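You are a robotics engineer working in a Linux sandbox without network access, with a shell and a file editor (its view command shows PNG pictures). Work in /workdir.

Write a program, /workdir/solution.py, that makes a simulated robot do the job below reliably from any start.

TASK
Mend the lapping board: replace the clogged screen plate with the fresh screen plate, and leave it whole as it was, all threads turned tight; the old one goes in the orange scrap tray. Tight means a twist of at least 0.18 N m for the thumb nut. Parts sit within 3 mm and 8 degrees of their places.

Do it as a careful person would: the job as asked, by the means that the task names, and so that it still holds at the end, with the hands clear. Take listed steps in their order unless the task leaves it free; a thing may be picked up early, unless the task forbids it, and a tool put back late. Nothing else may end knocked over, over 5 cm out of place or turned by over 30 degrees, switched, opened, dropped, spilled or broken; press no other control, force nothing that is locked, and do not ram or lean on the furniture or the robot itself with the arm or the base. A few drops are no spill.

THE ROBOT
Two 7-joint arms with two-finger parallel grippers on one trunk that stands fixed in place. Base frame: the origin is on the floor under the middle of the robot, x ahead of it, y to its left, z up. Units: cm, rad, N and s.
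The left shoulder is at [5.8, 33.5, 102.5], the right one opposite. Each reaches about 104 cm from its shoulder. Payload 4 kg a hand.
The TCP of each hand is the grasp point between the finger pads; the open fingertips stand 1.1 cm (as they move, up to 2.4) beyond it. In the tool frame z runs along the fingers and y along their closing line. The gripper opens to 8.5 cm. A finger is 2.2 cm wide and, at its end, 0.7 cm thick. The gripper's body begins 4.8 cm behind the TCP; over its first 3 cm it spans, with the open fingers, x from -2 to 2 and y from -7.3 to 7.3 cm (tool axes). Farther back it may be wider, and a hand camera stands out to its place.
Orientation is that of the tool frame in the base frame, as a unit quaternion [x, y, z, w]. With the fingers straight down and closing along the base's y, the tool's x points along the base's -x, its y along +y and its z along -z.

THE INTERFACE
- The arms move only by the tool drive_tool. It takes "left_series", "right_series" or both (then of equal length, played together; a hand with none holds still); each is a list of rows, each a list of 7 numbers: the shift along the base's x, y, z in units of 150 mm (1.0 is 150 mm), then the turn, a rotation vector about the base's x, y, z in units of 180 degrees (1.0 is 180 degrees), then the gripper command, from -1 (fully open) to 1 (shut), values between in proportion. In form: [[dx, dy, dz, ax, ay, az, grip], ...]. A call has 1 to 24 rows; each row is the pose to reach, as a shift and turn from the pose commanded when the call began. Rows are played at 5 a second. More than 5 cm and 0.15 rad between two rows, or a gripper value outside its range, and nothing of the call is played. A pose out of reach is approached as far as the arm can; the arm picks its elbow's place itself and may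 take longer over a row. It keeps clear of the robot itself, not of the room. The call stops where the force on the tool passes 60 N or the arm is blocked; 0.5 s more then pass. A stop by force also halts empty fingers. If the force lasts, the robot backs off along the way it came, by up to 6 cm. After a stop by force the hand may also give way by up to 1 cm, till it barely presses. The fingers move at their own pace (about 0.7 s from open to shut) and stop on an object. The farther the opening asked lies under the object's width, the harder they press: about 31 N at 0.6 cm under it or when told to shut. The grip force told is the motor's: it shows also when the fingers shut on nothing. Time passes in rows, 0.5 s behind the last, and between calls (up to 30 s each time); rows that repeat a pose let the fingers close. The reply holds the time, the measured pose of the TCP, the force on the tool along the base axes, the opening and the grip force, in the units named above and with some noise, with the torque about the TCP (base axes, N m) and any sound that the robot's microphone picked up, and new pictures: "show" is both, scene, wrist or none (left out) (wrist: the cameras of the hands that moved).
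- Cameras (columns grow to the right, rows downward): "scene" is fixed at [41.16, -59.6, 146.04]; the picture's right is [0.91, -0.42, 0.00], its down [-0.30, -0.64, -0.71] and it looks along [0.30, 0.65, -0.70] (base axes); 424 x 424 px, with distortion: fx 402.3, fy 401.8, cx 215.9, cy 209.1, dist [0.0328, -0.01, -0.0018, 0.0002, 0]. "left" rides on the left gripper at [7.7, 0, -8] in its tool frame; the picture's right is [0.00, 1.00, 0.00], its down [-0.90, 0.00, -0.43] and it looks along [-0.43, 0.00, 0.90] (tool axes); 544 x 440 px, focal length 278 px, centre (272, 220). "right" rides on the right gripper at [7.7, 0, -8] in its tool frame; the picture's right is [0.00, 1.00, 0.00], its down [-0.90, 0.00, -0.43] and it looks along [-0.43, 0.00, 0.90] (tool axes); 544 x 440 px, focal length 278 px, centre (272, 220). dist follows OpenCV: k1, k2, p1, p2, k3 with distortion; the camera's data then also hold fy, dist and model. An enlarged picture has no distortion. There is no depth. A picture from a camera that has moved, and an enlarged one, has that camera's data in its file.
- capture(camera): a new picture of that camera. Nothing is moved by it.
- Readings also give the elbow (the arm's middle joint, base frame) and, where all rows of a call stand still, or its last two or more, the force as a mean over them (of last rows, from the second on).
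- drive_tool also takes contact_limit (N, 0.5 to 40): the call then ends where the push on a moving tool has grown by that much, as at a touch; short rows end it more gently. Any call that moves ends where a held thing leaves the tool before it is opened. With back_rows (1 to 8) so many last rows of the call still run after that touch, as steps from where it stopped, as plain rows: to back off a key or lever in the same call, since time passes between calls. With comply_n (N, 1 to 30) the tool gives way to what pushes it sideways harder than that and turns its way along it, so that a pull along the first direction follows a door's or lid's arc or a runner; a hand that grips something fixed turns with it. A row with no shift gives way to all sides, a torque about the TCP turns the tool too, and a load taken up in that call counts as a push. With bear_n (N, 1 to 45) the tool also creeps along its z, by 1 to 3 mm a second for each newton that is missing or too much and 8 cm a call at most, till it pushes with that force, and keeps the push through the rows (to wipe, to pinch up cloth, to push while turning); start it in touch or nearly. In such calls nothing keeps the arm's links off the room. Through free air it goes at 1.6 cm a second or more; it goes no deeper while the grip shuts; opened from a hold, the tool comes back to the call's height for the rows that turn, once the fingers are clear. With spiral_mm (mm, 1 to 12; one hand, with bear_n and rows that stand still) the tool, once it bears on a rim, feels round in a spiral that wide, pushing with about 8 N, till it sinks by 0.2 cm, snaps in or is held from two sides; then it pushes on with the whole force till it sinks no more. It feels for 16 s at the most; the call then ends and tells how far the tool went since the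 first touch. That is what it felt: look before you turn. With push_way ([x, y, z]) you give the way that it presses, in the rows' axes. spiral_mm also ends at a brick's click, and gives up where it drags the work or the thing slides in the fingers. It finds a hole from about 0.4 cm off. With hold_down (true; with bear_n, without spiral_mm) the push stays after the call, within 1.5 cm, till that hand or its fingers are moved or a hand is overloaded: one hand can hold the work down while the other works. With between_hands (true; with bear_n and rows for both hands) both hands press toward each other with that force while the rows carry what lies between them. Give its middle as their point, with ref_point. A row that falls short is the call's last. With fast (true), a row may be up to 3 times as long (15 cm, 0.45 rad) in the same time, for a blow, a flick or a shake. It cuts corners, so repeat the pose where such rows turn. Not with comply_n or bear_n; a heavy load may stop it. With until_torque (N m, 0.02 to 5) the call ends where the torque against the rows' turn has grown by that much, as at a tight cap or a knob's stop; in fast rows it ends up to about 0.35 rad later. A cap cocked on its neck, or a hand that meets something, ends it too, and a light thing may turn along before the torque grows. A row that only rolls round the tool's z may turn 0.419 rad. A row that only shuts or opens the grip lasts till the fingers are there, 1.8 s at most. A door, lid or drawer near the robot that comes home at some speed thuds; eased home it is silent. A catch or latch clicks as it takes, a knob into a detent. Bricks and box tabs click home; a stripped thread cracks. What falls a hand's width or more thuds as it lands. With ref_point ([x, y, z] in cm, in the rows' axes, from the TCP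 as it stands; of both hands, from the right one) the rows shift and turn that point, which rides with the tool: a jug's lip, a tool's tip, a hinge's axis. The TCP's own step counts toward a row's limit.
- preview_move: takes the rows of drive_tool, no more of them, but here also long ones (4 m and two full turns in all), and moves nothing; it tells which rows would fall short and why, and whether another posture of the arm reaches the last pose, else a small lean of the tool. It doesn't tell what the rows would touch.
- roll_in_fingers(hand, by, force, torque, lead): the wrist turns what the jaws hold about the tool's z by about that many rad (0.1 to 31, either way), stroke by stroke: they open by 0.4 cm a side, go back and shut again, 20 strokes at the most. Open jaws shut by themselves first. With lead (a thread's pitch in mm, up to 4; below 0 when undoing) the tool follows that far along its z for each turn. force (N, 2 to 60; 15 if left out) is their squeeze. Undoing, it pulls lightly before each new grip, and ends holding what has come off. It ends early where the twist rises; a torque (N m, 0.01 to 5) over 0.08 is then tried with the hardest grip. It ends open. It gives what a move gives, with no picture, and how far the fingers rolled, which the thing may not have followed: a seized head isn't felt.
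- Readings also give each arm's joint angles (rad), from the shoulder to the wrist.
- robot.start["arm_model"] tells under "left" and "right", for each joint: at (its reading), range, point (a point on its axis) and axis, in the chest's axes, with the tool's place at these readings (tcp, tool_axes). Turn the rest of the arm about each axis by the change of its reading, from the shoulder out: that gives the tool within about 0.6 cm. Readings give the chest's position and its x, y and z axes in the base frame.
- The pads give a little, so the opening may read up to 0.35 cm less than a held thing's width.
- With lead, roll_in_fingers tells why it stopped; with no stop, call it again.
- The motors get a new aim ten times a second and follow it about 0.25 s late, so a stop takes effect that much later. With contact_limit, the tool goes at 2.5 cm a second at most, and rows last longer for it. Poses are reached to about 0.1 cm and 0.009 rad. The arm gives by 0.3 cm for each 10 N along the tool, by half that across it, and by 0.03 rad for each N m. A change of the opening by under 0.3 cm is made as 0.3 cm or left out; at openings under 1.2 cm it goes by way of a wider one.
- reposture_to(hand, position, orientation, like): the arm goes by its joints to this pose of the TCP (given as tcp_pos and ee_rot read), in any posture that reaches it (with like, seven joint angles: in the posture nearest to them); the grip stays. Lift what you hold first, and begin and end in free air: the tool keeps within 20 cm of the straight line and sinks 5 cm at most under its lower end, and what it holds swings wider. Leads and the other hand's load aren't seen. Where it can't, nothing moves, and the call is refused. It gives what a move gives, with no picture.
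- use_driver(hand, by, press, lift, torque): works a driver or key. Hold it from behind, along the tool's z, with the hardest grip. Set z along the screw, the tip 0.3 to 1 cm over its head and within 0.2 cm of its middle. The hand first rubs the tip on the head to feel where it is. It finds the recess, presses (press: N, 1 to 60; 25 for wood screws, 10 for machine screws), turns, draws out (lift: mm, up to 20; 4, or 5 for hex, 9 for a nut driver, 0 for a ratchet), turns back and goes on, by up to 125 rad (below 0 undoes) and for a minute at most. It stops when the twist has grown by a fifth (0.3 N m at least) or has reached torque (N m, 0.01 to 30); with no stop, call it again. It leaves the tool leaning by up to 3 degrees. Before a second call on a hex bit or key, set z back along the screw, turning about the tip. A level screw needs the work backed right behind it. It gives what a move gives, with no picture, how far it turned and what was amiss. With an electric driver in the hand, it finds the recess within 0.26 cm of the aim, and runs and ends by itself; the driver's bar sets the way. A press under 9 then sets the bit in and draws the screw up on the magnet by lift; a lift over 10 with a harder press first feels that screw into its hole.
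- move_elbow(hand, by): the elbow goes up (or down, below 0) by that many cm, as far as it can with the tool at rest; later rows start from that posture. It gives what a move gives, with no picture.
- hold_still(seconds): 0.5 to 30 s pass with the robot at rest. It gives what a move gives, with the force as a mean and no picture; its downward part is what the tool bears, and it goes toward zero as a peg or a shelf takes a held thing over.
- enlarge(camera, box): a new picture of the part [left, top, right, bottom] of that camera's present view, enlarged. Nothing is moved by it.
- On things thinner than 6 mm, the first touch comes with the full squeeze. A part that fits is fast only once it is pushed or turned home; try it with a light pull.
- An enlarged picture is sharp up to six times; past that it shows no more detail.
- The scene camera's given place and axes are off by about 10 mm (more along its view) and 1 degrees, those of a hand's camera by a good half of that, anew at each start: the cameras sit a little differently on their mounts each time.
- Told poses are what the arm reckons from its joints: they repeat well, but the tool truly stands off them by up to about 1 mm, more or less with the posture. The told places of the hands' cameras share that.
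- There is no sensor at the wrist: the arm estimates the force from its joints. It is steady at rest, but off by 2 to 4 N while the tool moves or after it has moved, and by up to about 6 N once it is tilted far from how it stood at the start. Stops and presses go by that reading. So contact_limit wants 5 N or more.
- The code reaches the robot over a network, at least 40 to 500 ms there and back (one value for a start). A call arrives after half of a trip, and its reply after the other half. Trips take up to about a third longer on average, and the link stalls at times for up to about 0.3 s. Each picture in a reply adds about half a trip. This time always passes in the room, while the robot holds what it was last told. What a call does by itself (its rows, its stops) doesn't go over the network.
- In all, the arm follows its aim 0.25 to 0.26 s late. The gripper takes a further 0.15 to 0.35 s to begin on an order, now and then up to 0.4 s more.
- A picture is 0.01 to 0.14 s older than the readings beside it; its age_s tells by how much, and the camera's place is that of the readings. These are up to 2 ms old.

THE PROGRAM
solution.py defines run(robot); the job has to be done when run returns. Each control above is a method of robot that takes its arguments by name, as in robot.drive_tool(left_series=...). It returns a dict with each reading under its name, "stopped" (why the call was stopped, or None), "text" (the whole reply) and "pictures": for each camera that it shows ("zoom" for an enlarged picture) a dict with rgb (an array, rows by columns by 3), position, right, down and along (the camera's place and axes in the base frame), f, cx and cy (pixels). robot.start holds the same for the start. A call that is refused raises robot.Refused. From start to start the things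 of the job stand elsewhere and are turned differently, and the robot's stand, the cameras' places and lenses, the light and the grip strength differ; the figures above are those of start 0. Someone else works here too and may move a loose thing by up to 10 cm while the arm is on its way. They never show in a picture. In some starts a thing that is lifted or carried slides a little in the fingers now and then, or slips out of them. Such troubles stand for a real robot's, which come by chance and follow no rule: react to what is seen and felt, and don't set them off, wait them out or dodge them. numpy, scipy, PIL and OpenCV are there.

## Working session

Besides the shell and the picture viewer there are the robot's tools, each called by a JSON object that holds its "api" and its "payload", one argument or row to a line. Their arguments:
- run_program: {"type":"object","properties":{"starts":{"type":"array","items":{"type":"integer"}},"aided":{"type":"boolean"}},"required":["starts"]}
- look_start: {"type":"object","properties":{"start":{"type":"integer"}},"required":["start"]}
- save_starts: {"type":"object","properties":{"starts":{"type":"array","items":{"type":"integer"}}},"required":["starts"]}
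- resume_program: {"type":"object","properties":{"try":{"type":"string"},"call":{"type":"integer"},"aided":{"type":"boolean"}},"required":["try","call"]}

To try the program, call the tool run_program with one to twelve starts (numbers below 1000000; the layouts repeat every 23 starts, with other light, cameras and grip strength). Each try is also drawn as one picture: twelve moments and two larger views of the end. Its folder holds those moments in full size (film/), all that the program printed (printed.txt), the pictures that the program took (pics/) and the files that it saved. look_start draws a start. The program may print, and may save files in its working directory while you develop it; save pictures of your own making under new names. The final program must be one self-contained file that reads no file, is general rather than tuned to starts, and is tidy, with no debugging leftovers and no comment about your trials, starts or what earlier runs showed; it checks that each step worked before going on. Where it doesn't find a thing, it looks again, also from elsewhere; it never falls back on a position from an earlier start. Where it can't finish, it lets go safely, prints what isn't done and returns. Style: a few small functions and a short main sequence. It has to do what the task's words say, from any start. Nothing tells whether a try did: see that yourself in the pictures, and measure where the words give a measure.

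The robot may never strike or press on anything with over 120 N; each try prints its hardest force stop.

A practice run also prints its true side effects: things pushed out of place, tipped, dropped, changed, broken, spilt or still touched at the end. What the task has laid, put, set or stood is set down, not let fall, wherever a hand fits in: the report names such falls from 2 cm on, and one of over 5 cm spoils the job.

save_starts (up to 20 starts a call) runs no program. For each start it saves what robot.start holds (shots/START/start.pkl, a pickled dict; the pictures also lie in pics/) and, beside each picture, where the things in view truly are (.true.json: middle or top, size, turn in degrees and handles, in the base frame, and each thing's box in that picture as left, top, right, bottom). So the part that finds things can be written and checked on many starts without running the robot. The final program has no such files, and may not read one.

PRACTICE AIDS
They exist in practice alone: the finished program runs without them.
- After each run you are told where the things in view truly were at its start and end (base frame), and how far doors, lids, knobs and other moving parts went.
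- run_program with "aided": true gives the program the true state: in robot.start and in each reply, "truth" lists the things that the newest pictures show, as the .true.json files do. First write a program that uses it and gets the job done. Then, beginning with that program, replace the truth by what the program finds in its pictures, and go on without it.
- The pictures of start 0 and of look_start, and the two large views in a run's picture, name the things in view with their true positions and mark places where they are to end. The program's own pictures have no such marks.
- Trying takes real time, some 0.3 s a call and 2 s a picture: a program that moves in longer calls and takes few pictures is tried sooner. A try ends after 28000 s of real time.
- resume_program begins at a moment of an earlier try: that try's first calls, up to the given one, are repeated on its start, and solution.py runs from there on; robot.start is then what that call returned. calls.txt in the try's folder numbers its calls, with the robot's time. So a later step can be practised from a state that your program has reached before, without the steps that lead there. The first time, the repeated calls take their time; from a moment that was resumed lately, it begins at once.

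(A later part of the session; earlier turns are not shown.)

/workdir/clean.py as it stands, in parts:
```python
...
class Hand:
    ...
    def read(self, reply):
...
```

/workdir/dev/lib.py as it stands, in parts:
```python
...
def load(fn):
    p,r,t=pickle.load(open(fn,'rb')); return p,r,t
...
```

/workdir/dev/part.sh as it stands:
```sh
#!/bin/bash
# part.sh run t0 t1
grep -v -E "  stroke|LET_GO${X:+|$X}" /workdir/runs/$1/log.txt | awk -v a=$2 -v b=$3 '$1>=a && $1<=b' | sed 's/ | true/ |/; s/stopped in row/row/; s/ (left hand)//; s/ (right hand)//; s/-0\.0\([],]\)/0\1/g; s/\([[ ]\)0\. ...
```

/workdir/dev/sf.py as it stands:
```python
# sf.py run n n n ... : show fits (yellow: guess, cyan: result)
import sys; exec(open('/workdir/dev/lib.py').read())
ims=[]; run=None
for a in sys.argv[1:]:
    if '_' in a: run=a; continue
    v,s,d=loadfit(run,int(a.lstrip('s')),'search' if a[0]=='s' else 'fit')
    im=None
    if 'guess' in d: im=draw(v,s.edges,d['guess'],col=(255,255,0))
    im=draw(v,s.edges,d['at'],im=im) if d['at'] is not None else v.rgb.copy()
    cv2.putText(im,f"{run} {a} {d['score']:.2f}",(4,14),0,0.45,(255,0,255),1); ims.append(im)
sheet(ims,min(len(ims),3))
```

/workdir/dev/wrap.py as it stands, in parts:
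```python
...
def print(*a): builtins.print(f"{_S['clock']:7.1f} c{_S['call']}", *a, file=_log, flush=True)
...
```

View /workdir/m.png

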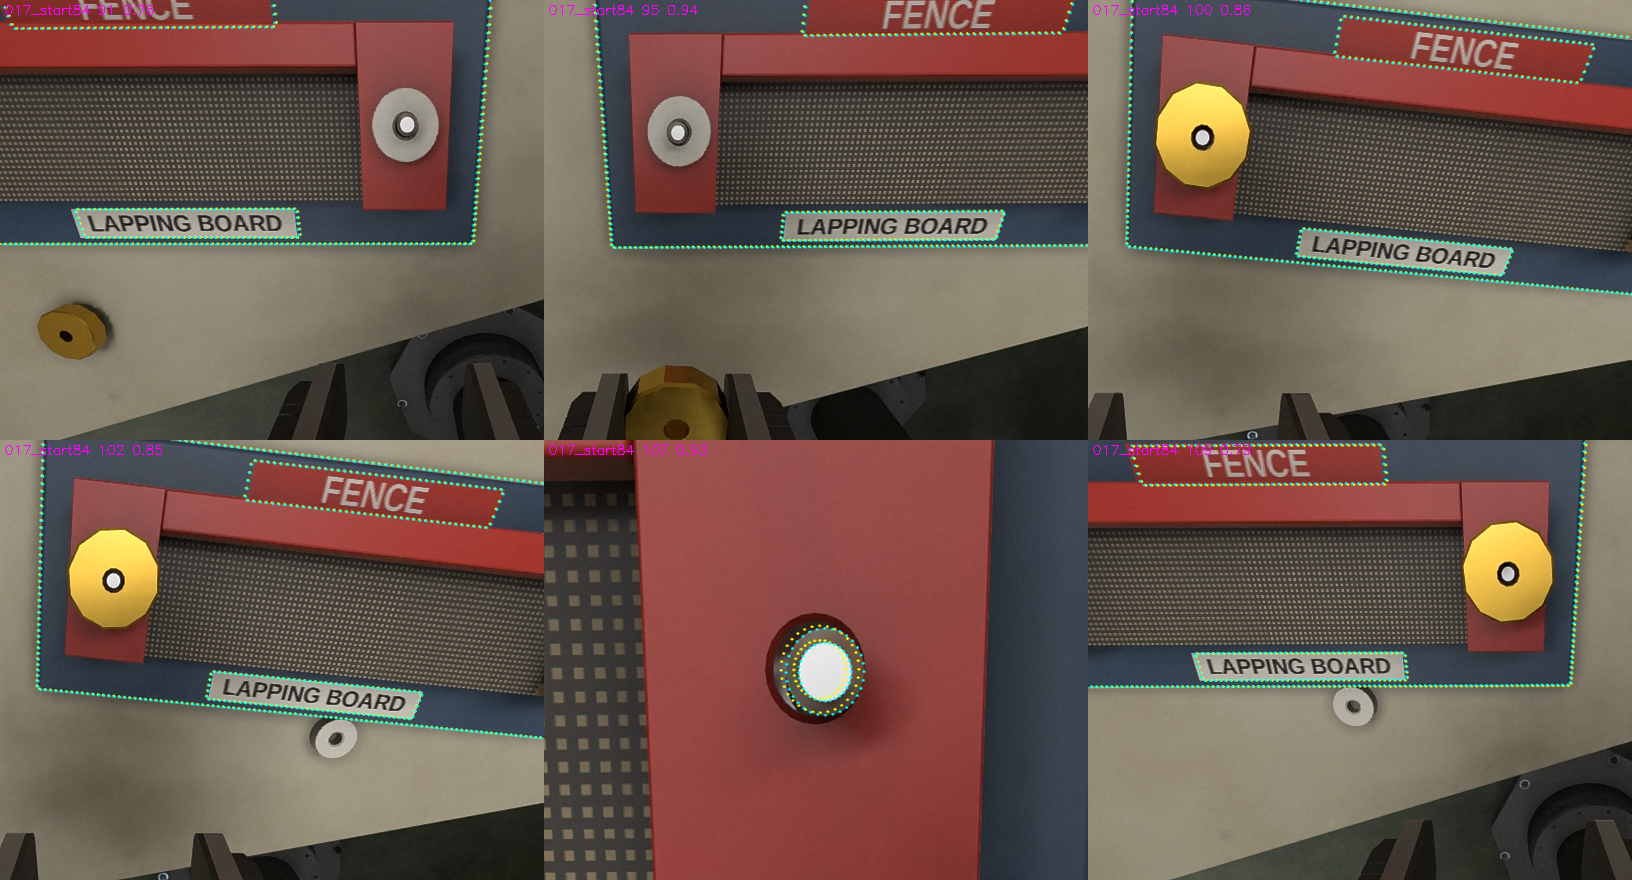

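```bash
cd /workdir; W=230 X=search dev/part.sh 017_start71 55 120; python3 dev/sf.py 017_start82 s13 111 43 017_start90 $(grep -B1 "SLID.*plate" runs/017_start90/log.txt | grep -o "fit[0-9]*" | cut -c4-) 017_start88 s13
```

```text
   58.6 c20   fit4 NUT 0.62 [69.12,3.18,81.36] [0,0,0] d=[0.08,-0.02,0.06] [0,0,0] | [69.1,3.2,80.5] yaw -108.0 tilt 0
   63.2 c22   fit5 NUT 0.69 [69.07,3.13,81.3] [0,0,0] d=[-0.01,-0.07,0] [0,0,0] | [69.1,3.2,80.5] yaw -108.0 tilt 0
   63.2 c22   -> [0.38,-0.23,0.64] [-0.21,0.26,0.53]
   70.3 c24 CALIBRATE ['left','thumb nut']
   74.2 c25    TEXT ['left hand out of reach,approached as far as the arm can: row 11 (row 11: joint 1 at its end (1 is at the shoulder); short by 2.0 cm and 0.017 rad)']
   74.2 c26   fit6 NUT 0.71 [68.93,3.37,82.5] [-19.3,0,0] d=[-0.21,0.13,1.2] [0,0,0] | [69.1,3.2,80.5] yaw -108.0 tilt 0
   76.3 c27    TEXT ['left hand out of reach,approached as far as the arm can: row 1 (row 1: joint 1 at its end (1 is at the shoulder); short by 2.6 cm and 0.017 rad)']
   76.3 c28   fit7 NUT 0.73 [68.94,3.34,81.43] [0,0,0] d=[0,-0.03,0.13] [0,0,0] | [69.1,3.2,80.5] yaw -108.0 tilt 0
   78.2 c29    TEXT ['left hand out of reach,approached as far as the arm can: row 1 (row 1: joint 1 at its end (1 is at the shoulder); short by 0.5 cm and 0.07 rad)']
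   78.2 c30   fit8 NUT 0.77 [69.07,3.47,81.35] [0,0,0] d=[0,0.05,0.05] [0,0,0] | [69.1,3.2,80.5] yaw -108.0 tilt 0
   80.4 c31    TEXT ['left hand out of reach,approached as far as the arm can: row 1 (row 1: joint 1 at its end (1 is at the shoulder); short by 2.7 cm and 0.017 rad)']
   80.4 c32   fit9 NUT 0.77 [69.61,3.42,81.38] [0,0,0] d=[-0.02,-0.03,0.08] [0,0,0] | [69.1,3.2,80.5] yaw -108.0 tilt 0
   82.3 c33    TEXT ['left hand out of reach,approached as far as the arm can: row 1 (row 1: joint 1 at its end (1 is at the shoulder); short by 0.7 cm and 0.087 rad)']
   82.3 c34   fit10 NUT 0.78 [69.36,3.51,81.38] [0,0,0] d=[0.02,-0.02,0.08] [0,0,0] | [69.1,3.2,80.5] yaw -108.0 tilt 0
   82.3 c34   -> [-0.28,-0.75,0.92] [0.13,-0.27,0.22]
   82.3 c34 DRAW_NEAR ['thumb nut']
   85.5 c36   fit11 BOARD 0.71 [72.47,13.11,75.2] [-108.9,0,0] d=[-0.09,-0.24,0] [0,0,0.4] | [72.3,12.7,77.5] yaw -108.0 tilt 0
   85.5 c37   fit12 NUT 0.70 [75.68,22.54,81.35] [-18.9,0,0] d=[-0.03,-0.03,0.05] [0,0,0] | [75.4,22.2,80.5] yaw -108.0 tilt 0
  100.7 c45   -> [74.78,22.52,82.62] [160.3,12.6,-0.1]
  100.7 c45 LOOK_FOR ['left','lapping board']
  104.3 c47    TEXT ['left hand out of reach,approached as far as the arm can: row 6 (row 6: joint 1 at its end (1 is at the shoulder); short by 0.3 cm and 0.0 rad)']
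  109.2 c50   fit13 BOARD 0.70 [72.25,13.24,75.2] [-107.7,0,0] d=[0.14,0.2,0] [0,0,-0.8] | [72.0,12.9,77.5] yaw -107.0 tilt 0
  109.2 c50 DRAW_NEAR ['thumb nut']
  109.2 c50   spot guide fence [59.0,15.5,75.9] [-120.0,0,0]
  109.2 c50 UNSCREW ['thumb nut']
  112.0 c52   fit14 BOARD 0.86 [72.05,13.13,75.2] [-107.5,0,0] d=[0.17,-0.16,0] [0,0,0.1] | [72.0,12.9,77.5] yaw -107.0 tilt 0
  112.0 c53   fit15 NUT 0.68 [75.11,22.79,81.31] [-17.5,0,0] d=[0.01,0.14,0.01] [0,0,0] | [75.0,22.4,80.5] yaw -107.0 tilt 0
```

View /workdir/m.png

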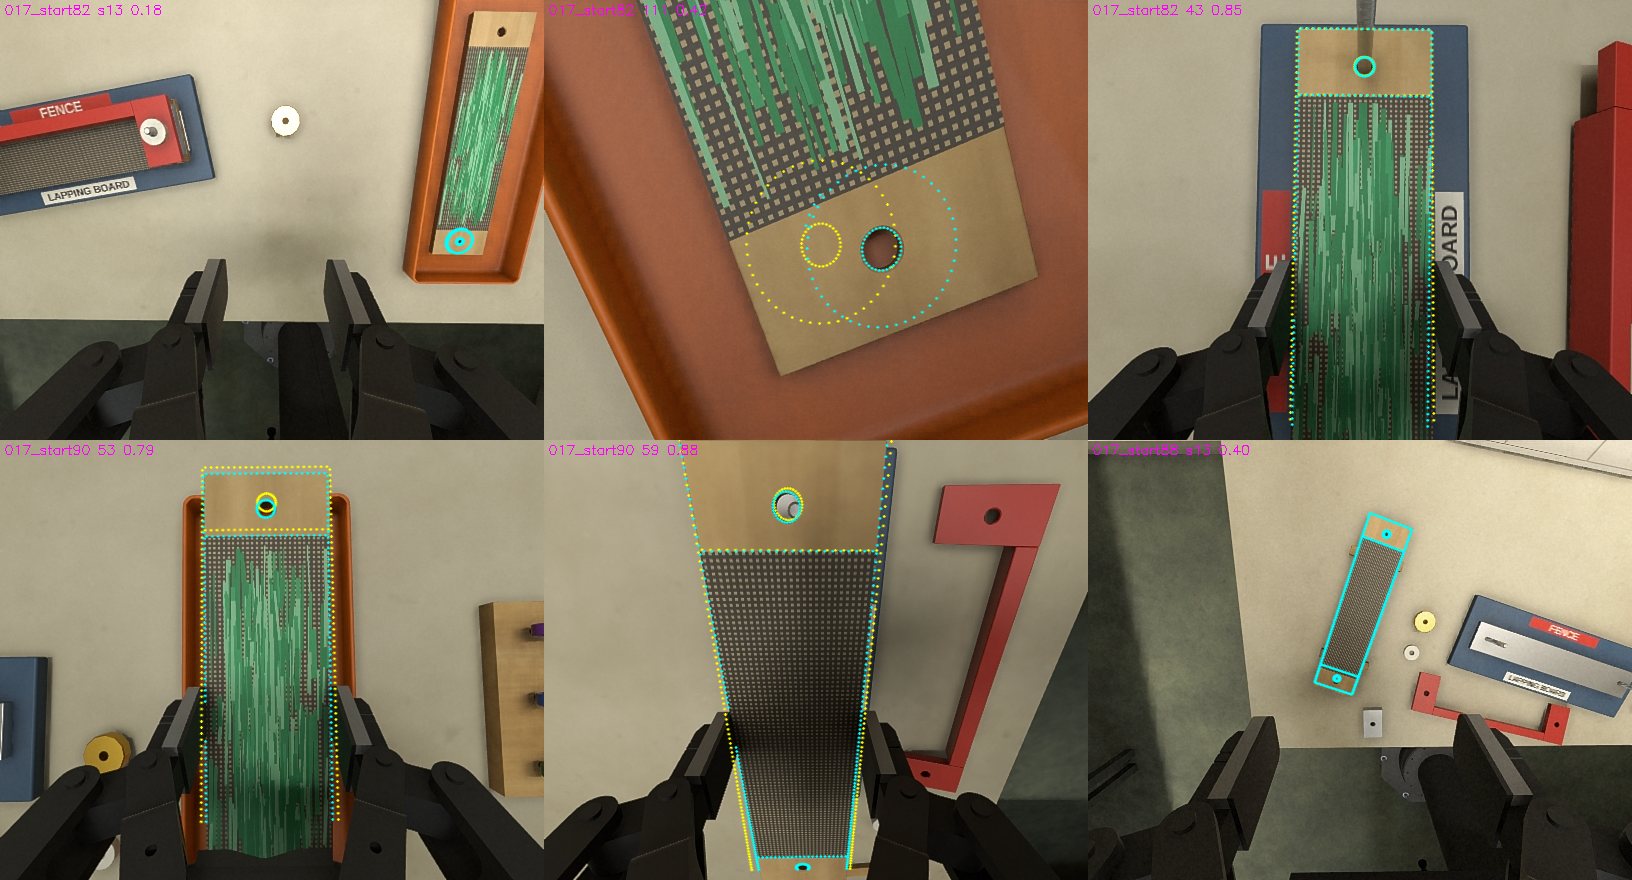

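```bash
cd /workdir; X=BOARD dev/part.sh 017_start88 575 625; X=BOARD dev/part.sh 017_start90 705 795; python3 - <<'EOF'
import re,glob,collections,numpy as np
S=collections.defaultdict(list)
for f in glob.glob('/workdir/runs/017*/log.txt'):
    for m in re.finditer(r'fit\d+ (\w+) ([\d.]+) \[[^,]+, [^,]+, ([\d.]+)\]',open(f).read()): S[m.group(1)].append(float(m.group(2)))
for k,v in S.items(): print(k,len(v),np.sort(v)[:12],np.median(v))
EOF
grep -h -o "gf [0-9]*" runs/017*/log.txt | sort | uniq -c | tr '\n' ' '
```

```text
  578.2 c249   fit53 FRESH_PLATE 0.75 [69.33,31.69,76.0] [161.6,0,0] d=[0.27,-0.03,0] [0,0,-1.3] | [69.3,31.9,75.6] yaw -19.0 tilt 0
  590.3 c255 TAKE ['fresh screen plate','[1.19,0,-1.08] [0,0,0]']
  590.3 c256   fit54 FRESH_PLATE 0.85 [69.26,31.71,75.88] [161.5,0.2,0.4] d=[0.07,0,-0.12] [0,0.3,0.1] | [69.3,31.8,75.6] yaw -19.0 tilt 0
  590.3 c256   -> left [70.46,31.31,77.08] [161.4,-0.1,0.4] w 5.62 gf 34.3 stretch 65.0
  593.4 c257    stop left [70.52,31.3,80.18] F [-0.1,0.9,-0.8] w 0.0 row 8: the held thing left the tool
  593.4 c257 Trying again: the fresh screen plate has left the fingers.
  594.6 c258   -> [70.52,31.3,80.18] [161.5,0.1,0.2]
  594.6 c258 MOUNT ['fresh screen plate',0]
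  597.5 c261   fit55 FRESH_PLATE 0.34 [69.02,31.77,79.1] [160.3,0.2,0.2] d=[0.38,0.03,0] [0,0,-1.2] | [69.4,31.8,75.6] yaw -20.0 tilt 0
  597.5 c261 LOOK_FOR ['left','fresh screen plate']
  599.7 c263   search13 FRESH_PLATE 0.40 [69.58,31.58,74.8] [160.4,0,0] 1.8s
  599.7 c263   search14 FRESH_PLATE 0.49 [69.58,31.58,76.0] [160.4,0,0] 1.7s
  599.7 c263 Trying again: the fresh screen plate was not where it was expected.
  599.7 c263 MOUNT ['fresh screen plate',0]
  605.3 c265   fit56 FRESH_PLATE 0.74 [69.42,31.7,76.0] [160.4,0,0] d=[0.19,-0.06,0] [0,0,-0.1] | [69.4,31.8,75.6] yaw -20.0 tilt 0
  617.2 c271 TAKE ['fresh screen plate','[1.19,0,-1.2] [0,0,0]']
  617.2 c272   fit57 FRESH_PLATE 0.85 [69.34,31.76,75.89] [160.5,0.4,-0.1] d=[0.09,0.01,-0.11] [0,0.5,0.1] | [69.5,31.9,75.6] yaw -20.0 tilt 0
  617.2 c272   -> left [70.55,31.33,77.2] [160.4,-0.1,-0.1] w 5.62 gf 34.2 stretch 65.1
  710.4 c246 TAKE ['clogged screen plate','[0.65,0,-0.7] [0,-28.6,0]']
  710.4 c247   fit51 OLD_PLATE 0.78 [67.76,9.55,77.07] [-90.4,-1.0,0] d=[0.08,-0.08,0.07] [0,-1.0,-0.4] | [67.8,9.5,76.6] yaw -90.0 tilt 0
  710.4 c247   -> right [67.84,9.86,77.92] [-90.0,28.7,0] w 5.6 gf 40.6 stretch 68.3
  719.5 c250   fit52 TRAY 0.63 [69.29,-20.1,76.8] [-0.4,0,0] d=[0.44,-0.44,0] [0,0,-0.4] 
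  724.5 c252   fit53 OLD_PLATE 0.79 [69.22,-20.0,83.12] [179.7,3.0,-0.2] d=[0.06,-0.03,-0.91] [0,2.8,0] | [69.1,-20.1,82.9] yaw 180.0 tilt 3
  724.5 c252 SLID clogged screen plate hand-frame [0.45,0.04,-0.87] [0,3.8,0.5]
  737.8 c257    stop right [69.65,-20.05,76.83] F [0.3,0,2.2] w 5.6 row 23: contact
  739.4 c258    stop right [69.69,-20.03,76.85] F [1.3,-1.0,0.6] w 5.6 row 2: contact
  741.1 c259   -> [69.6,-20.04,76.84] [179.5,24.8,0.4]
  744.9 c262   fit54 OLD_PLATE 0.68 [69.1,-20.08,75.2] [179.0,0,0] d=[0.25,0,0] [0,0,-0.8] | [69.0,-20.1,74.8] yaw 179.0 tilt 0
  744.9 c263   fit55 TRAY 0.82 [69.85,-19.99,76.8] [0,0,0] d=[0.56,0.12,0] [0,0,0.5] | [69.5,-20.0,75.4] yaw -90.0 tilt 0
  744.9 c263 MOUNT ['fresh screen plate',0]
  754.5 c267   fit56 FRESH_PLATE 0.75 [64.44,36.48,76.0] [5.9,0,0] d=[-0.02,-1.19,0] [0,0,0.9] | [64.4,36.4,75.6] yaw 5.0 tilt 0
  769.2 c273 TAKE ['fresh screen plate','[1.19,0,-1.11] [-180.0,0,0]']
  769.2 c274   fit57 FRESH_PLATE 0.82 [64.4,36.58,75.85] [6.1,-0.3,0.1] d=[-0.04,0.02,-0.14] [0,-0.2,0.2] | [64.4,36.5,75.6] yaw 6.0 tilt 0
  769.2 c274   -> left [65.62,36.68,77.11] [-174.2,0.1,-0.1] w 5.6 gf 40.6 stretch 60.1
  783.0 c279   fit59 FRESH_PLATE 0.88 [67.96,9.56,82.9] [-89.3,-2.2,-0.2] d=[-0.05,0.02,-0.65] [0,-2.4,0.3] | [67.9,9.5,82.6] yaw -90.0 tilt 2
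  783.0 c279 SLID fresh screen plate hand-frame [0.02,0,-0.51] [0,-2.2,0.1]
  793.7 c283    stop left [67.93,8.19,78.57] F [-0.4,-0.8,2.0] w 5.6 row 18: contact
NUT 287 [0.02 0.19 0.21 0.35 0.41 0.42 0.43 0.43 0.43 0.58 0.59 0.59] 0.7
BOARD 263 [0.66 0.66 0.67 0.68 0.68 0.68 0.69 0.7  0.7  0.7  0.71 0.71] 0.85
COLLAR 158 [0.23 0.24 0.25 0.25 0.26 0.26 0.28 0.6  0.6  0.61 0.62 0.62] 0.71
FENCE 73 [0.58 0.61 0.63 0.66 0.66 0.66 0.67 0.68 0.68 0.68 0.68 0.68] 0.78
CLAMP 144 [0.52 0.57 0.59 0.59 0.6  0.6  0.6  0.62 0.62 0.63 0.63 0.63] 0.72
OLD_PLATE 46 [0.67 0.67 0.68 0.69 0.69 0.7  0.7  0.71 0.71 0.72 0.74 0.74] 0.8
TRAY 18 [0.52 0.53 0.6  0.61 0.62 0.63 0.64 0.68 0.69 0.72 0.73 0.8 ] 0.705
FRESH_PLATE 39 [0.34 0.72 0.74 0.75 0.75 0.75 0.75 0.79 0.79 0.79 0.79 0.79] 0.82
STUD 53 [0.63 0.73 0.74 0.75 0.75 0.77 0.77 0.77 0.77 0.78 0.78 0.78] 0.82
     14 gf 29      30 gf 30      16 gf 31      11 gf 34      20 gf 35      15 gf 36       3 gf 37      27 gf 38       5 gf 39      14 gf 40       2 gf 41 
```

```bash
cd /workdir; python3 - <<'EOF'
import pickle,numpy as np
s=pickle.load(open('shots/0/start.pkl','rb'))
for side in ('left','right'):
    m=s['arm_model'][side]
    print(side, m.keys() if isinstance(m,dict) else type(m))
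    for j in (m['joints'] if 'joints' in m else m): print('  ',j)
    print({k:v for k,v in m.items() if k!='joints'})
EOF
sed -n '36,52p' runs/017_start71/calls.txt | cut -c1-200; grep -l "out of reach" runs/01[3-7]*/log.txt
```

```text
left dict_keys(['at', 'range', 'point', 'axis', 'slides', 'tcp', 'tool_axes'])
   at
   range
   point
   axis
   slides
   tcp
   tool_axes
{'at': [-0.32498, 0.5147, -0.89553, 1.50378, 0.40806, 1.31877, 2.5316], 'range': [[-3.05433, 3.05433], [-2.19911, 2.19911], [-3.05433, 3.05433], [0.03491, 2.53073], [-3.05433, 3.05433], [-2.04204, 2.04204], [-3.05433, 3.05433]], 'point': [[6.0, 33.0, -12.84], [5.83, 33.51, 0.0], [15.44, 37.42, 18.31], [24.97, 40.21, 36.87], [41.24, 28.15, 31.93], [49.65, 22.26, 29.29], [49.65, 22.24, 12.55]], 'axis': [[0.0, 0.0, -1.0], [-0.3193, 0.9476, 0.0], [0.4665, 0.1572, 0.8705], [0.4442, 0.8094, -0.3842], [0.7944, -0.5541, -0.2488], [0.5721, 0.8202, 0.0001], [0.0006, -0.0003, -1.0]], 'slides': [False, False, False, False, False, False, False], 'tcp': [49.66, 22.24, -1.66], 'tool_axes': [[-1.0, -0.0008, -0.0006], [-0.0008, 1.0, -0.0003], [0.0006, -0.0003, -1.0]]}
right dict_keys(['at', 'range', 'point', 'axis', 'slides', 'tcp', 'tool_axes'])
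   at
   range
   point
   axis
   slides
   tcp
   tool_axes
{'at': [-0.00855, 0.35221, -0.67684, 1.47952, 0.22166, 1.38614, 2.46214], 'range': [[-3.05433, 3.05433], [-2.19911, 2.19911], [-3.05433, 3.05433], [0.03491, 2.53073], [-3.05433, 3.05433], [-2.04204, 2.04204], [-3.05433, 3.05433]], 'point': [[6.0, -33.0, -12.84], [6.0, -33.54, 0.0], [13.25, -34.24, 19.75], [20.13, -33.8, 39.63], [35.72, -20.44, 35.97], [43.82, -13.89, 34.04], [43.83, -13.86, 17.3]], 'axis': [[0.0, 0.0, 1.0], [0.0086, 1.0, 0.0], [-0.3449, 0.003, -0.9386], [-0.5811, 0.7846, 0.216], [-0.7655, -0.6171, 0.1822], [-0.6276, 0.7785, -0.0001], [-0.0012, -0.0009, 1.0]], 'slides': [False, False, False, False, False, False, False], 'tcp': [43.84, -13.85, 3.09], 'tool_axes': [[-1.0, 0.0009, -0.0012], [0.0009, 1.0, 0.0009], [0.0012, 0.0009, -1.0]]}
36 85.9 s enlarge
37 86.6 s enlarge
38 88.6 s drive_tool
39 90.1 s drive_tool
40 91.6 s drive_tool
41 93.1 s drive_tool
42 95.2 s drive_tool
43 97.3 s drive_tool
44 98.8 s drive_tool
45 100.7 s drive_tool
46 102.2 s drive_tool
47 104.3 s drive_tool
48 104.7 s capture
49 109.2 s drive_tool
50 109.7 s enlarge
51 112.0 s drive_tool
52 112.3 s enlarge
runs/015_start8/log.txt
runs/017_start71/log.txt
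```

```bash
cd /workdir && wc -l src/* && cat src/a_geom.py src/b_shapes.py
```

```text
   75 src/a_geom.py
  110 src/b_shapes.py
  194 src/c_vision.py
  220 src/d_hand.py
  420 src/e_job.py
 1019 total
"""Replace the screen plate of the lapping board.

Lengths are in cm and angles in rad. A pose is a 4x4 matrix in the base frame. The frame of a part
lies in its top face; the board's x runs from stud to stud and its y points to the fence side.
"""
from dataclasses import dataclass
from itertools import product

import cv2
import numpy as np
from scipy.optimize import least_squares
from scipy.spatial.transform import Rotation

PI = np.pi
UP = np.array([0.0, 0.0, 1.0])


class Mishap(Exception):
    """Something went amiss that another attempt may mend."""


class Trouble(Exception):
    """A step could not be finished."""


# ---------------------------------------------------------------- poses

def pose(xyz=(0, 0, 0), yaw=0.0, pitch=0.0, roll=0.0):
    m = np.eye(4)
    m[:3, :3] = Rotation.from_euler("ZYX", [yaw, pitch, roll]).as_matrix()
    m[:3, 3] = xyz
    return m


def twist(v):
    """Poses for rows of a shift and a rotation vector."""
    v = np.asarray(v, float)
    m = np.zeros(v.shape[:-1] + (4, 4))
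    m[..., :3, :3] = Rotation.from_rotvec(v[..., 3:]).as_matrix()
    m[..., :3, 3] = v[..., :3]
    m[..., 3, 3] = 1
    return m


def apply(m, points):
    return np.asarray(points, float) @ np.swapaxes(m[..., :3, :3], -1, -2) + (m[:3, 3] if m.ndim == 2 else m[:, None, :3, 3])


def shifted(m, by):
    return pose(by) @ m


def rotvec(m):
    return Rotation.from_matrix(m[:3, :3]).as_rotvec()


def yaw_of(m):
    return np.arctan2(m[1, 0], m[0, 0])


def tilt_of(m):
    return np.arccos(np.clip(abs(m[2, 2]), 0, 1))


def wrap(angle, period=2 * PI):
    return (angle + period / 2) % period - period / 2


def apart(a, b):
    """Distance between two poses as seen from above."""
    return np.linalg.norm(a[:2, 3] - b[:2, 3])


inv = np.linalg.inv



# ---------------------------------------------------------------- the things of the job

def line(a, b, z, side=False, gap=0.25):
    """Edge samples (point, direction, normal); the lower edge of a side counts only while that side is seen."""
    a, b = np.array([*a, z], float), np.array([*b, z], float)
    count = max(int(np.linalg.norm(b - a) / gap), 2)
    along = (b - a) / np.linalg.norm(b - a)
    points = a + np.outer((np.arange(count) + 0.5) / count, b - a)
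    return np.hstack([points, np.tile(np.r_[along, side * np.cross(along, UP)], (count, 1))])


def oblong(x0, x1, y0, y1, z, side=False, gap=0.25):
    corners = [(x0, y0), (x1, y0), (x1, y1), (x0, y1)]
    return np.vstack([line(corners[i - 1], corners[i], z, side, gap) for i in range(4)])


def block(x0, x1, y0, y1, height, gap=0.25):
    return np.vstack([oblong(x0, x1, y0, y1, 0, gap=gap), oblong(x0, x1, y0, y1, -height, True, 2 * gap)])


def ring(radius, z, x=0.0, side=False, count=32):
    angle = np.arange(count) * 2 * PI / count
    out = np.column_stack([np.cos(angle), np.sin(angle), 0 * angle])
    return np.hstack([radius * out + [x, 0, z], np.cross(UP, out), side * out])


def patch(x0, x1, y0, y1, gap=0.4):
    """Points that cover a rectangle."""
    xs, ys = (np.linspace(a, b, int((b - a) / gap) + 2) for a, b in ((x0, x1), (y0, y1)))
    return np.array(list(product(xs, ys, [0.0])))


@dataclass
class Grip:
    width: float
    depth: float            # of the fingertips under the top face
    deepest: float          # the same for the lower corner of a leaning finger
    y: float = 0.0
    shift: float = 0.0      # toward the camera, so that it sees the nearer hole of a long part


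@dataclass(eq=False)
class Shape:
    size: tuple
    turns: int              # in how many positions per turn it looks the same
    edges: list
    tints: list = ()        # a colour with the points of the top face that have it
    grip: Grip = None

    def __post_init__(self):
        self.edges = np.vstack(self.edges)
        self.long = self.size[0] > 10
        self.high = np.array([self.size[0] / 2, self.size[1] / 2, 0])
        self.low = -self.high - self.size[2] * UP
        self.corners = np.array(list(product(*zip(self.low, self.high))))

    def alike(self, at):
        return [at @ pose(yaw=2 * PI * k / self.turns) for k in range(self.turns)]

    def moved(self, a, b):
        """The longest way that a corner goes between two poses."""
        return np.linalg.norm(apply(a, self.corners) - apply(b, self.corners), axis=1).max()


@dataclass(eq=False)
class Thing:
    name: str
    shape: Shape
    seat: np.ndarray = None     # its place on the board
    seated: bool = False
    at: np.ndarray = None


TABLE, BASE_TOP, STUD_TIP, TRAY_RIM, TRAY_FLOOR, REST_TOP = 74.0, 75.2, 81.0, 76.8, 74.4, 75.2
STUD_X, THREAD_PITCH, THREAD_LENGTH, FENCE_TIPS_BY = 10.0, 0.1, 0.65, 0.245
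ROUND = 12

# A colour: the logarithms of red over green, blue over green and green, less those of the table; then a tolerance.
BLUE, RED, ORANGE = (-0.19, 0.27, -0.7, 0.22), (0.66, 0.02, -0.9, 0.33), (0.49, -0.45, -0.45, 0.3)
GREEN, BRASS, GREY = (-0.5, -0.17, -0.3, 0.3), (0.15, -0.55, -0.1, 0.33), (-0.03, 0.08, 0.0, 0.22)
WOOD, MESH = (0.11, -0.19, -0.2, 0.15), (0.02, 0.0, -0.75, 0.14)

PLATE_EDGES = [block(-11.6, 11.6, -2.8, 2.8, 0.8), ring(0.4, 0, STUD_X), ring(0.4, 0, -STUD_X),
               line((8.78, -2.8), (8.78, 2.8), 0), line((-8.78, -2.8), (-8.78, 2.8), 0)]
PLATE_ENDS = np.vstack([patch(9.2, 11.2, -2.4, 2.4), patch(-11.2, -9.2, -2.4, 2.4)])
PLATE_GRIP = Grip(5.6, 0.8, 1.3, shift=1.2)

OLD_PLATE = Shape((23.2, 5.6, 0.8), 2, PLATE_EDGES, [(GREEN, patch(-6, 6, -1.6, 1.6))], PLATE_GRIP)
FRESH_PLATE = Shape((23.2, 5.6, 0.8), 2, PLATE_EDGES, [(MESH, patch(-8, 8, -2, 2)), (WOOD, PLATE_ENDS)], PLATE_GRIP)
FENCE = Shape((23.0, 5.6, 1.9), 1,
              [block(8.5, 11.5, -2.8, 2.8, 0.8), block(-11.5, -8.5, -2.8, 2.8, 0.8), block(-8.5, 8.5, 1.6, 2.8, 1.9),
               ring(0.42, 0, STUD_X), ring(0.42, 0, -STUD_X)],
              [(RED, np.vstack([PLATE_ENDS, patch(-8, 8, 2, 2.4)]))], Grip(1.2, 1.5, 1.6, y=2.2, shift=2.5))
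CLAMP = Shape((4.4, 2.8, 1.2), 2, [block(-2.18, 2.18, -1.38, 1.38, 1.2, 0.12), ring(0.4, 0)],
              [(GREY, patch(-1.8, 1.8, -1, 1))], Grip(2.8, 1.05, 1.05))
COLLAR = Shape((2.1, 2.1, 0.8), ROUND,
               [ring(0.335, -0.08), ring(0.42, 0), ring(1.05, 0, count=48), ring(1.05, -0.8, side=True)],
               [(GREY, ring(0.75, 0)[:, :3])], Grip(2.1, 0.68, 0.68))
NUT = Shape((2.9, 2.9, 1.5), ROUND, [ring(0.35, 0), ring(1.335, 0, count=48), ring(1.41, -0.1, side=True, count=48)],
            [(BRASS, ring(0.9, 0)[:, :3])], Grip(2.85, 1.35, 1.35))
STUD = Shape((0.6, 0.6, 4.8), ROUND, [ring(0.2, 0), ring(0.3, -0.1)])
BOARD = Shape((26.2, 10.0, 1.2), 1,
              [block(-13.1, 13.1, -5, 5, 1.2), oblong(-5.05, 5.05, 3.35, 4.65, 0), oblong(-5.05, 5.05, -4.7, -3.4, 0)],
              [(BLUE, np.vstack([patch(6, 12.5, -4.6, -3.6), patch(-12.5, -6, -4.6, -3.6),
                                 patch(6, 12.5, 3.6, 4.6), patch(-12.5, -6, 3.6, 4.6)])),
               (RED, patch(-4.6, 4.6, 3.6, 4.4))])
TRAY = Shape((28.5, 11.5, 2.8), 2, [oblong(-14.25, 14.25, -5.75, 5.75, 0)],
             [(ORANGE, np.vstack([patch(-13, 13, -5, -4), patch(-13, 13, 4, 5)]))])
```

```bash
cd /workdir && cat src/c_vision.py
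```

```text
# ---------------------------------------------------------------- seeing

class View:
    """A picture with the pose of its camera. Whatever lies behind one of the boxes is left out of fits."""

    def __init__(self, picture, told, correction, boxes=()):
        self.told, self.camera = told, told @ correction
        self.focal, self.centre = picture["f"], np.array([picture["cx"], picture["cy"]]) - 0.5
        self.rgb = picture["rgb"]
        self.tone = cv2.GaussianBlur(np.log(self.rgb.astype(np.float32) + 16), (0, 0), 0.9)
        self.boxes = list(boxes)

    def project(self, points):
        p = (points - self.camera[:3, 3]) @ self.camera[:3, :3]
        return self.centre + self.focal * p[..., :2] / np.maximum(p[..., 2:], 0.1)

    def inside(self, pixels, margin=3):
        return np.all((pixels > margin) & (pixels < np.array(self.rgb.shape[1::-1]) - 1 - margin), axis=-1)

    def clear(self, points):
        """Which points are not behind a box; a box is a pose with its lowest and highest corner."""
        free = np.ones(points.shape[:-1], bool)
        for frame, low, high in self.boxes:
            eye = apply(inv(frame), self.camera[:3, 3])
            ray = apply(inv(frame), points) - eye + 1e-9
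            a, b = (low - eye) / ray, (high - eye) / ray
            free &= np.minimum(a, b).max(-1).clip(0) > np.maximum(a, b).min(-1).clip(max=0.995)
        return free

    def shown(self, edges, at):
        """The edge samples of a thing at this pose that face the camera and are not hidden."""
        points = apply(at, edges[:, :3])
        facing = np.sum(edges[:, 6:] @ at[:3, :3].T * (self.camera[:3, 3] - points), axis=1) >= 0
        return edges[facing & self.clear(points)]

    def trace(self, edges, at):
        """Pixels and unit normals of edge samples."""
        pixels = self.project(apply(at, edges[:, :3]))
        along = self.project(apply(at, edges[:, :3] + 0.01 * edges[:, 3:6])) - pixels
        along /= np.linalg.norm(along, axis=-1, keepdims=True) + 1e-12
        return pixels, along[..., ::-1] * [1, -1]


def sample(image, pixels, border=cv2.BORDER_REPLICATE):
    pixels = pixels.astype(np.float32)
    return cv2.remap(image, pixels[..., 0], pixels[..., 1], cv2.INTER_LINEAR, borderMode=border)


def edge_directions(tone, blur):
    """The doubled angle of the edges near each pixel, as a vector that is short where there is no clear edge."""
    gx, gy = (cv2.Sobel(tone, cv2.CV_32F, *d, scale=1 / 8) for d in ((1, 0), (0, 1)))
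    xx, yy, xy = ((a * b).sum(-1) for a, b in ((gx, gx), (gy, gy), (gx, gy)))
    strength = xx + yy + 3 * np.median(xx + yy) + 1e-4
    return cv2.GaussianBlur(np.dstack([xx - yy, 2 * xy]) / strength[..., None], (0, 0), blur)


def pixel_motion(view, edges, at):
    """How far each edge sample moves across itself for a unit step along or about each axis of the thing."""
    pixels, normals = view.trace(edges, at)
    moved = view.project(apply(at @ twist(1e-3 * np.eye(6)), edges[:, :3]))
    return np.sum((moved - pixels) * normals, axis=-1).T / 1e-3


def rough_poses(view, edges, guess, span, count=3):
    """The best few of a grid of poses within the span, and the grid's step in pixels."""
    reach = span * np.sqrt(np.mean(pixel_motion(view, edges, guess) ** 2, axis=0))
    step = 2.0
    while np.prod(2 * np.round(reach / step) + 1) > 20000:
        step *= 1.15
    counts = np.round(reach / step).astype(int)
    grid = np.array(list(product(*(range(-n, n + 1) for n in counts))))
    poses = guess @ twist(grid * span / np.maximum(counts, 1))
    pixels, normals = view.trace(edges[::len(edges) // 130 + 1], poses)
    found = sample(edge_directions(view.tone, 0.7 * step), pixels, cv2.BORDER_CONSTANT)
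    score = np.mean(found[..., 0] * (2 * normals[..., 0] ** 2 - 1) + found[..., 1] * 2 * normals.prod(-1), axis=1)
    best = []
    for _ in range(min(count, len(grid))):
        best.append(np.argmax(score))
        score[np.abs(grid - grid[best[-1]]).max(axis=1) <= 1] = -1
    return poses[best], step


def edge_offsets(view, pixels, normals, width):
    """For each sample the way in pixels to the clearest edge nearby, and how clear that edge is (0 to 1)."""
    ways = np.arange(-np.ceil(width) - 2, np.ceil(width) + 2.5)
    line = pixels[:, None] + ways[:, None] * normals[:, None]
    profile = np.mean([sample(view.tone, line + k * normals[:, None, ::-1] * [1, -1]) for k in (-2, -1, 0, 1, 2)], axis=0)
    slope = np.linalg.norm(profile[:, 2:] - profile[:, :-2], axis=-1)
    left, peak, right = slope[:, :-2], slope[:, 1:-1], slope[:, 2:]
    clarity = ((peak >= left) & (peak > right)) * peak ** 2 / (peak ** 2 + 0.05 ** 2)
    pick = np.arange(len(pixels)), np.argmax(np.sqrt(clarity * peak) * np.exp(-(ways[2:-2] / width) ** 2), axis=1)
    between = 0.5 * (right - left) / (2 * peak - left - right).clip(1e-6)
    return ways[2:-2][pick[1]] + between[pick].clip(-0.5, 0.5), clarity[pick] * view.inside(pixels)


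def refine(view, edges, start, guess, span, step):
    """Pull the outline onto the edges of the picture; gives the pose and the share of the outline that was found."""
    at, free = start, span > 0
    for width in np.geomspace(2 * step + 1, 2.0, 8):
        offsets, clarity = edge_offsets(view, *view.trace(edges, at), width)
        motion = pixel_motion(view, edges, at)[:, free]
        off = inv(guess) @ at
        off = np.r_[off[:3, 3], rotvec(off)][free]
        change = np.zeros(6)
        for _ in range(3):
            weight = clarity / (1 + ((offsets - motion @ change[free]) / (0.5 * width)) ** 2) ** 2 * 20 / len(edges)
            prior = 1 / span[free] ** 2
            change[free] = np.linalg.solve(motion.T * weight @ motion + np.diag(prior), motion.T @ (weight * offsets) - prior * off)
        at = at @ twist(change)
    pixels, normals = view.trace(edges, at)
    offsets, clarity = edge_offsets(view, pixels, normals, 2.0)
    return at, np.sum(clarity * np.exp(-(offsets / 1.5) ** 2)) / max(view.inside(pixels).sum(), 0.4 * len(edges))


def fit(view, edges, guess, span):
    """The pose near the guess whose outline matches the picture best, and how well (0 to 1).

    The span tells how far to search along and about the thing's own axes.
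    """
    span = np.array(span, float)
    edges = view.shown(edges, guess)
    if len(edges) < 12 or view.inside(view.trace(edges, guess)[0]).sum() < 12:
        return guess, 0.0
    starts, step = rough_poses(view, edges, guess, span)
    return max((refine(view, edges, start, guess, span, step) for start in starts), key=lambda result: result[1])



# ---------------------------------------------------------------- searching

PLAN_CELL = 0.5


def floor_plan(z, cell):
    """Points on a level plane over the whole workplace; rows run along y and columns along x."""
    x, y = np.meshgrid(np.arange(40, 98, cell), np.arange(-56, 68, cell))
    return np.dstack([x, y, np.full_like(x, z)])


def from_above(view, points):
    """Tone of the picture at the points, less that of the table, and which of the points it shows."""
    pixels = view.project(points)
    seen = view.inside(pixels) & view.clear(points)
    tone = sample(view.tone, pixels)
    bright = seen & (tone[..., 1] > np.percentile(tone[seen][:, 1], 85) - 0.5)
    return tone - np.median(tone[bright], axis=0), seen


def likeness(tone, colour):
    red, green, blue = np.moveaxis(tone, -1, 0)
    gap = (red - green - colour[0]) ** 2 + (blue - green - colour[1]) ** 2 + (0.25 * (green - colour[2])) ** 2
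    return np.exp(-gap / colour[3] ** 2)


def bare_table(view):
    """Which cells of the floor plan the picture shows as bare table."""
    tone, seen = from_above(view, floor_plan(TABLE, PLAN_CELL))
    return seen & (likeness(tone, (0, 0, -0.1, 0.13)) > 0.4)


def stamp(points, cell, weights=1.0):
    """A pattern of points as a small picture around their origin."""
    cells = np.round(points[:, :2] / cell).astype(int)
    half = np.abs(cells).max()
    picture = np.zeros((2 * half + 1, 2 * half + 1), np.float32)
    np.add.at(picture, (cells[:, 1] + half, cells[:, 0] + half), weights / len(cells))
    return picture


def search(view, shape, z, near, others=()):
    """The best match in outline and colour of a level thing anywhere in the picture, away from the others."""
    cell = max(0.12, shape.size[0] / 80)
    points = floor_plan(z, cell)
    tone, seen = from_above(view, points)
    edges = shape.edges[shape.edges[:, 2] == 0]
    directions = edge_directions(tone, 1.0) * seen[..., None]
    colours = [likeness(tone, colour) * seen for colour, _ in shape.tints]
    allowed = np.ones(seen.shape) if near is None else 1 / (1 + (np.linalg.norm(points - near, axis=-1) / 40) ** 2)
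    for other in others:
        allowed[np.linalg.norm(points[..., :2] - other[:2, 3], axis=-1) < 1.5] = 0
    best = None, 0.0
    for yaw in np.arange(0, 2 * PI / shape.turns, 3.5 * cell / shape.size[0]):
        def mean_under(layer, local, weights=1.0):
            return cv2.filter2D(layer, -1, stamp(apply(pose(yaw=yaw), local), cell, weights), borderType=cv2.BORDER_CONSTANT)

        angle = 2 * (np.arctan2(edges[:, 4], edges[:, 3]) + yaw)
        score = -allowed * (mean_under(directions[..., 0], edges[:, :3], np.cos(angle))
                            + mean_under(directions[..., 1], edges[:, :3], np.sin(angle)))
        for colour, (_, local) in zip(colours, shape.tints):
            score *= np.sqrt(mean_under(colour, local).clip(0))
        if score.max() > best[1]:
            best = pose(points[np.unravel_index(score.argmax(), score.shape)], yaw), score.max()
    return best
```

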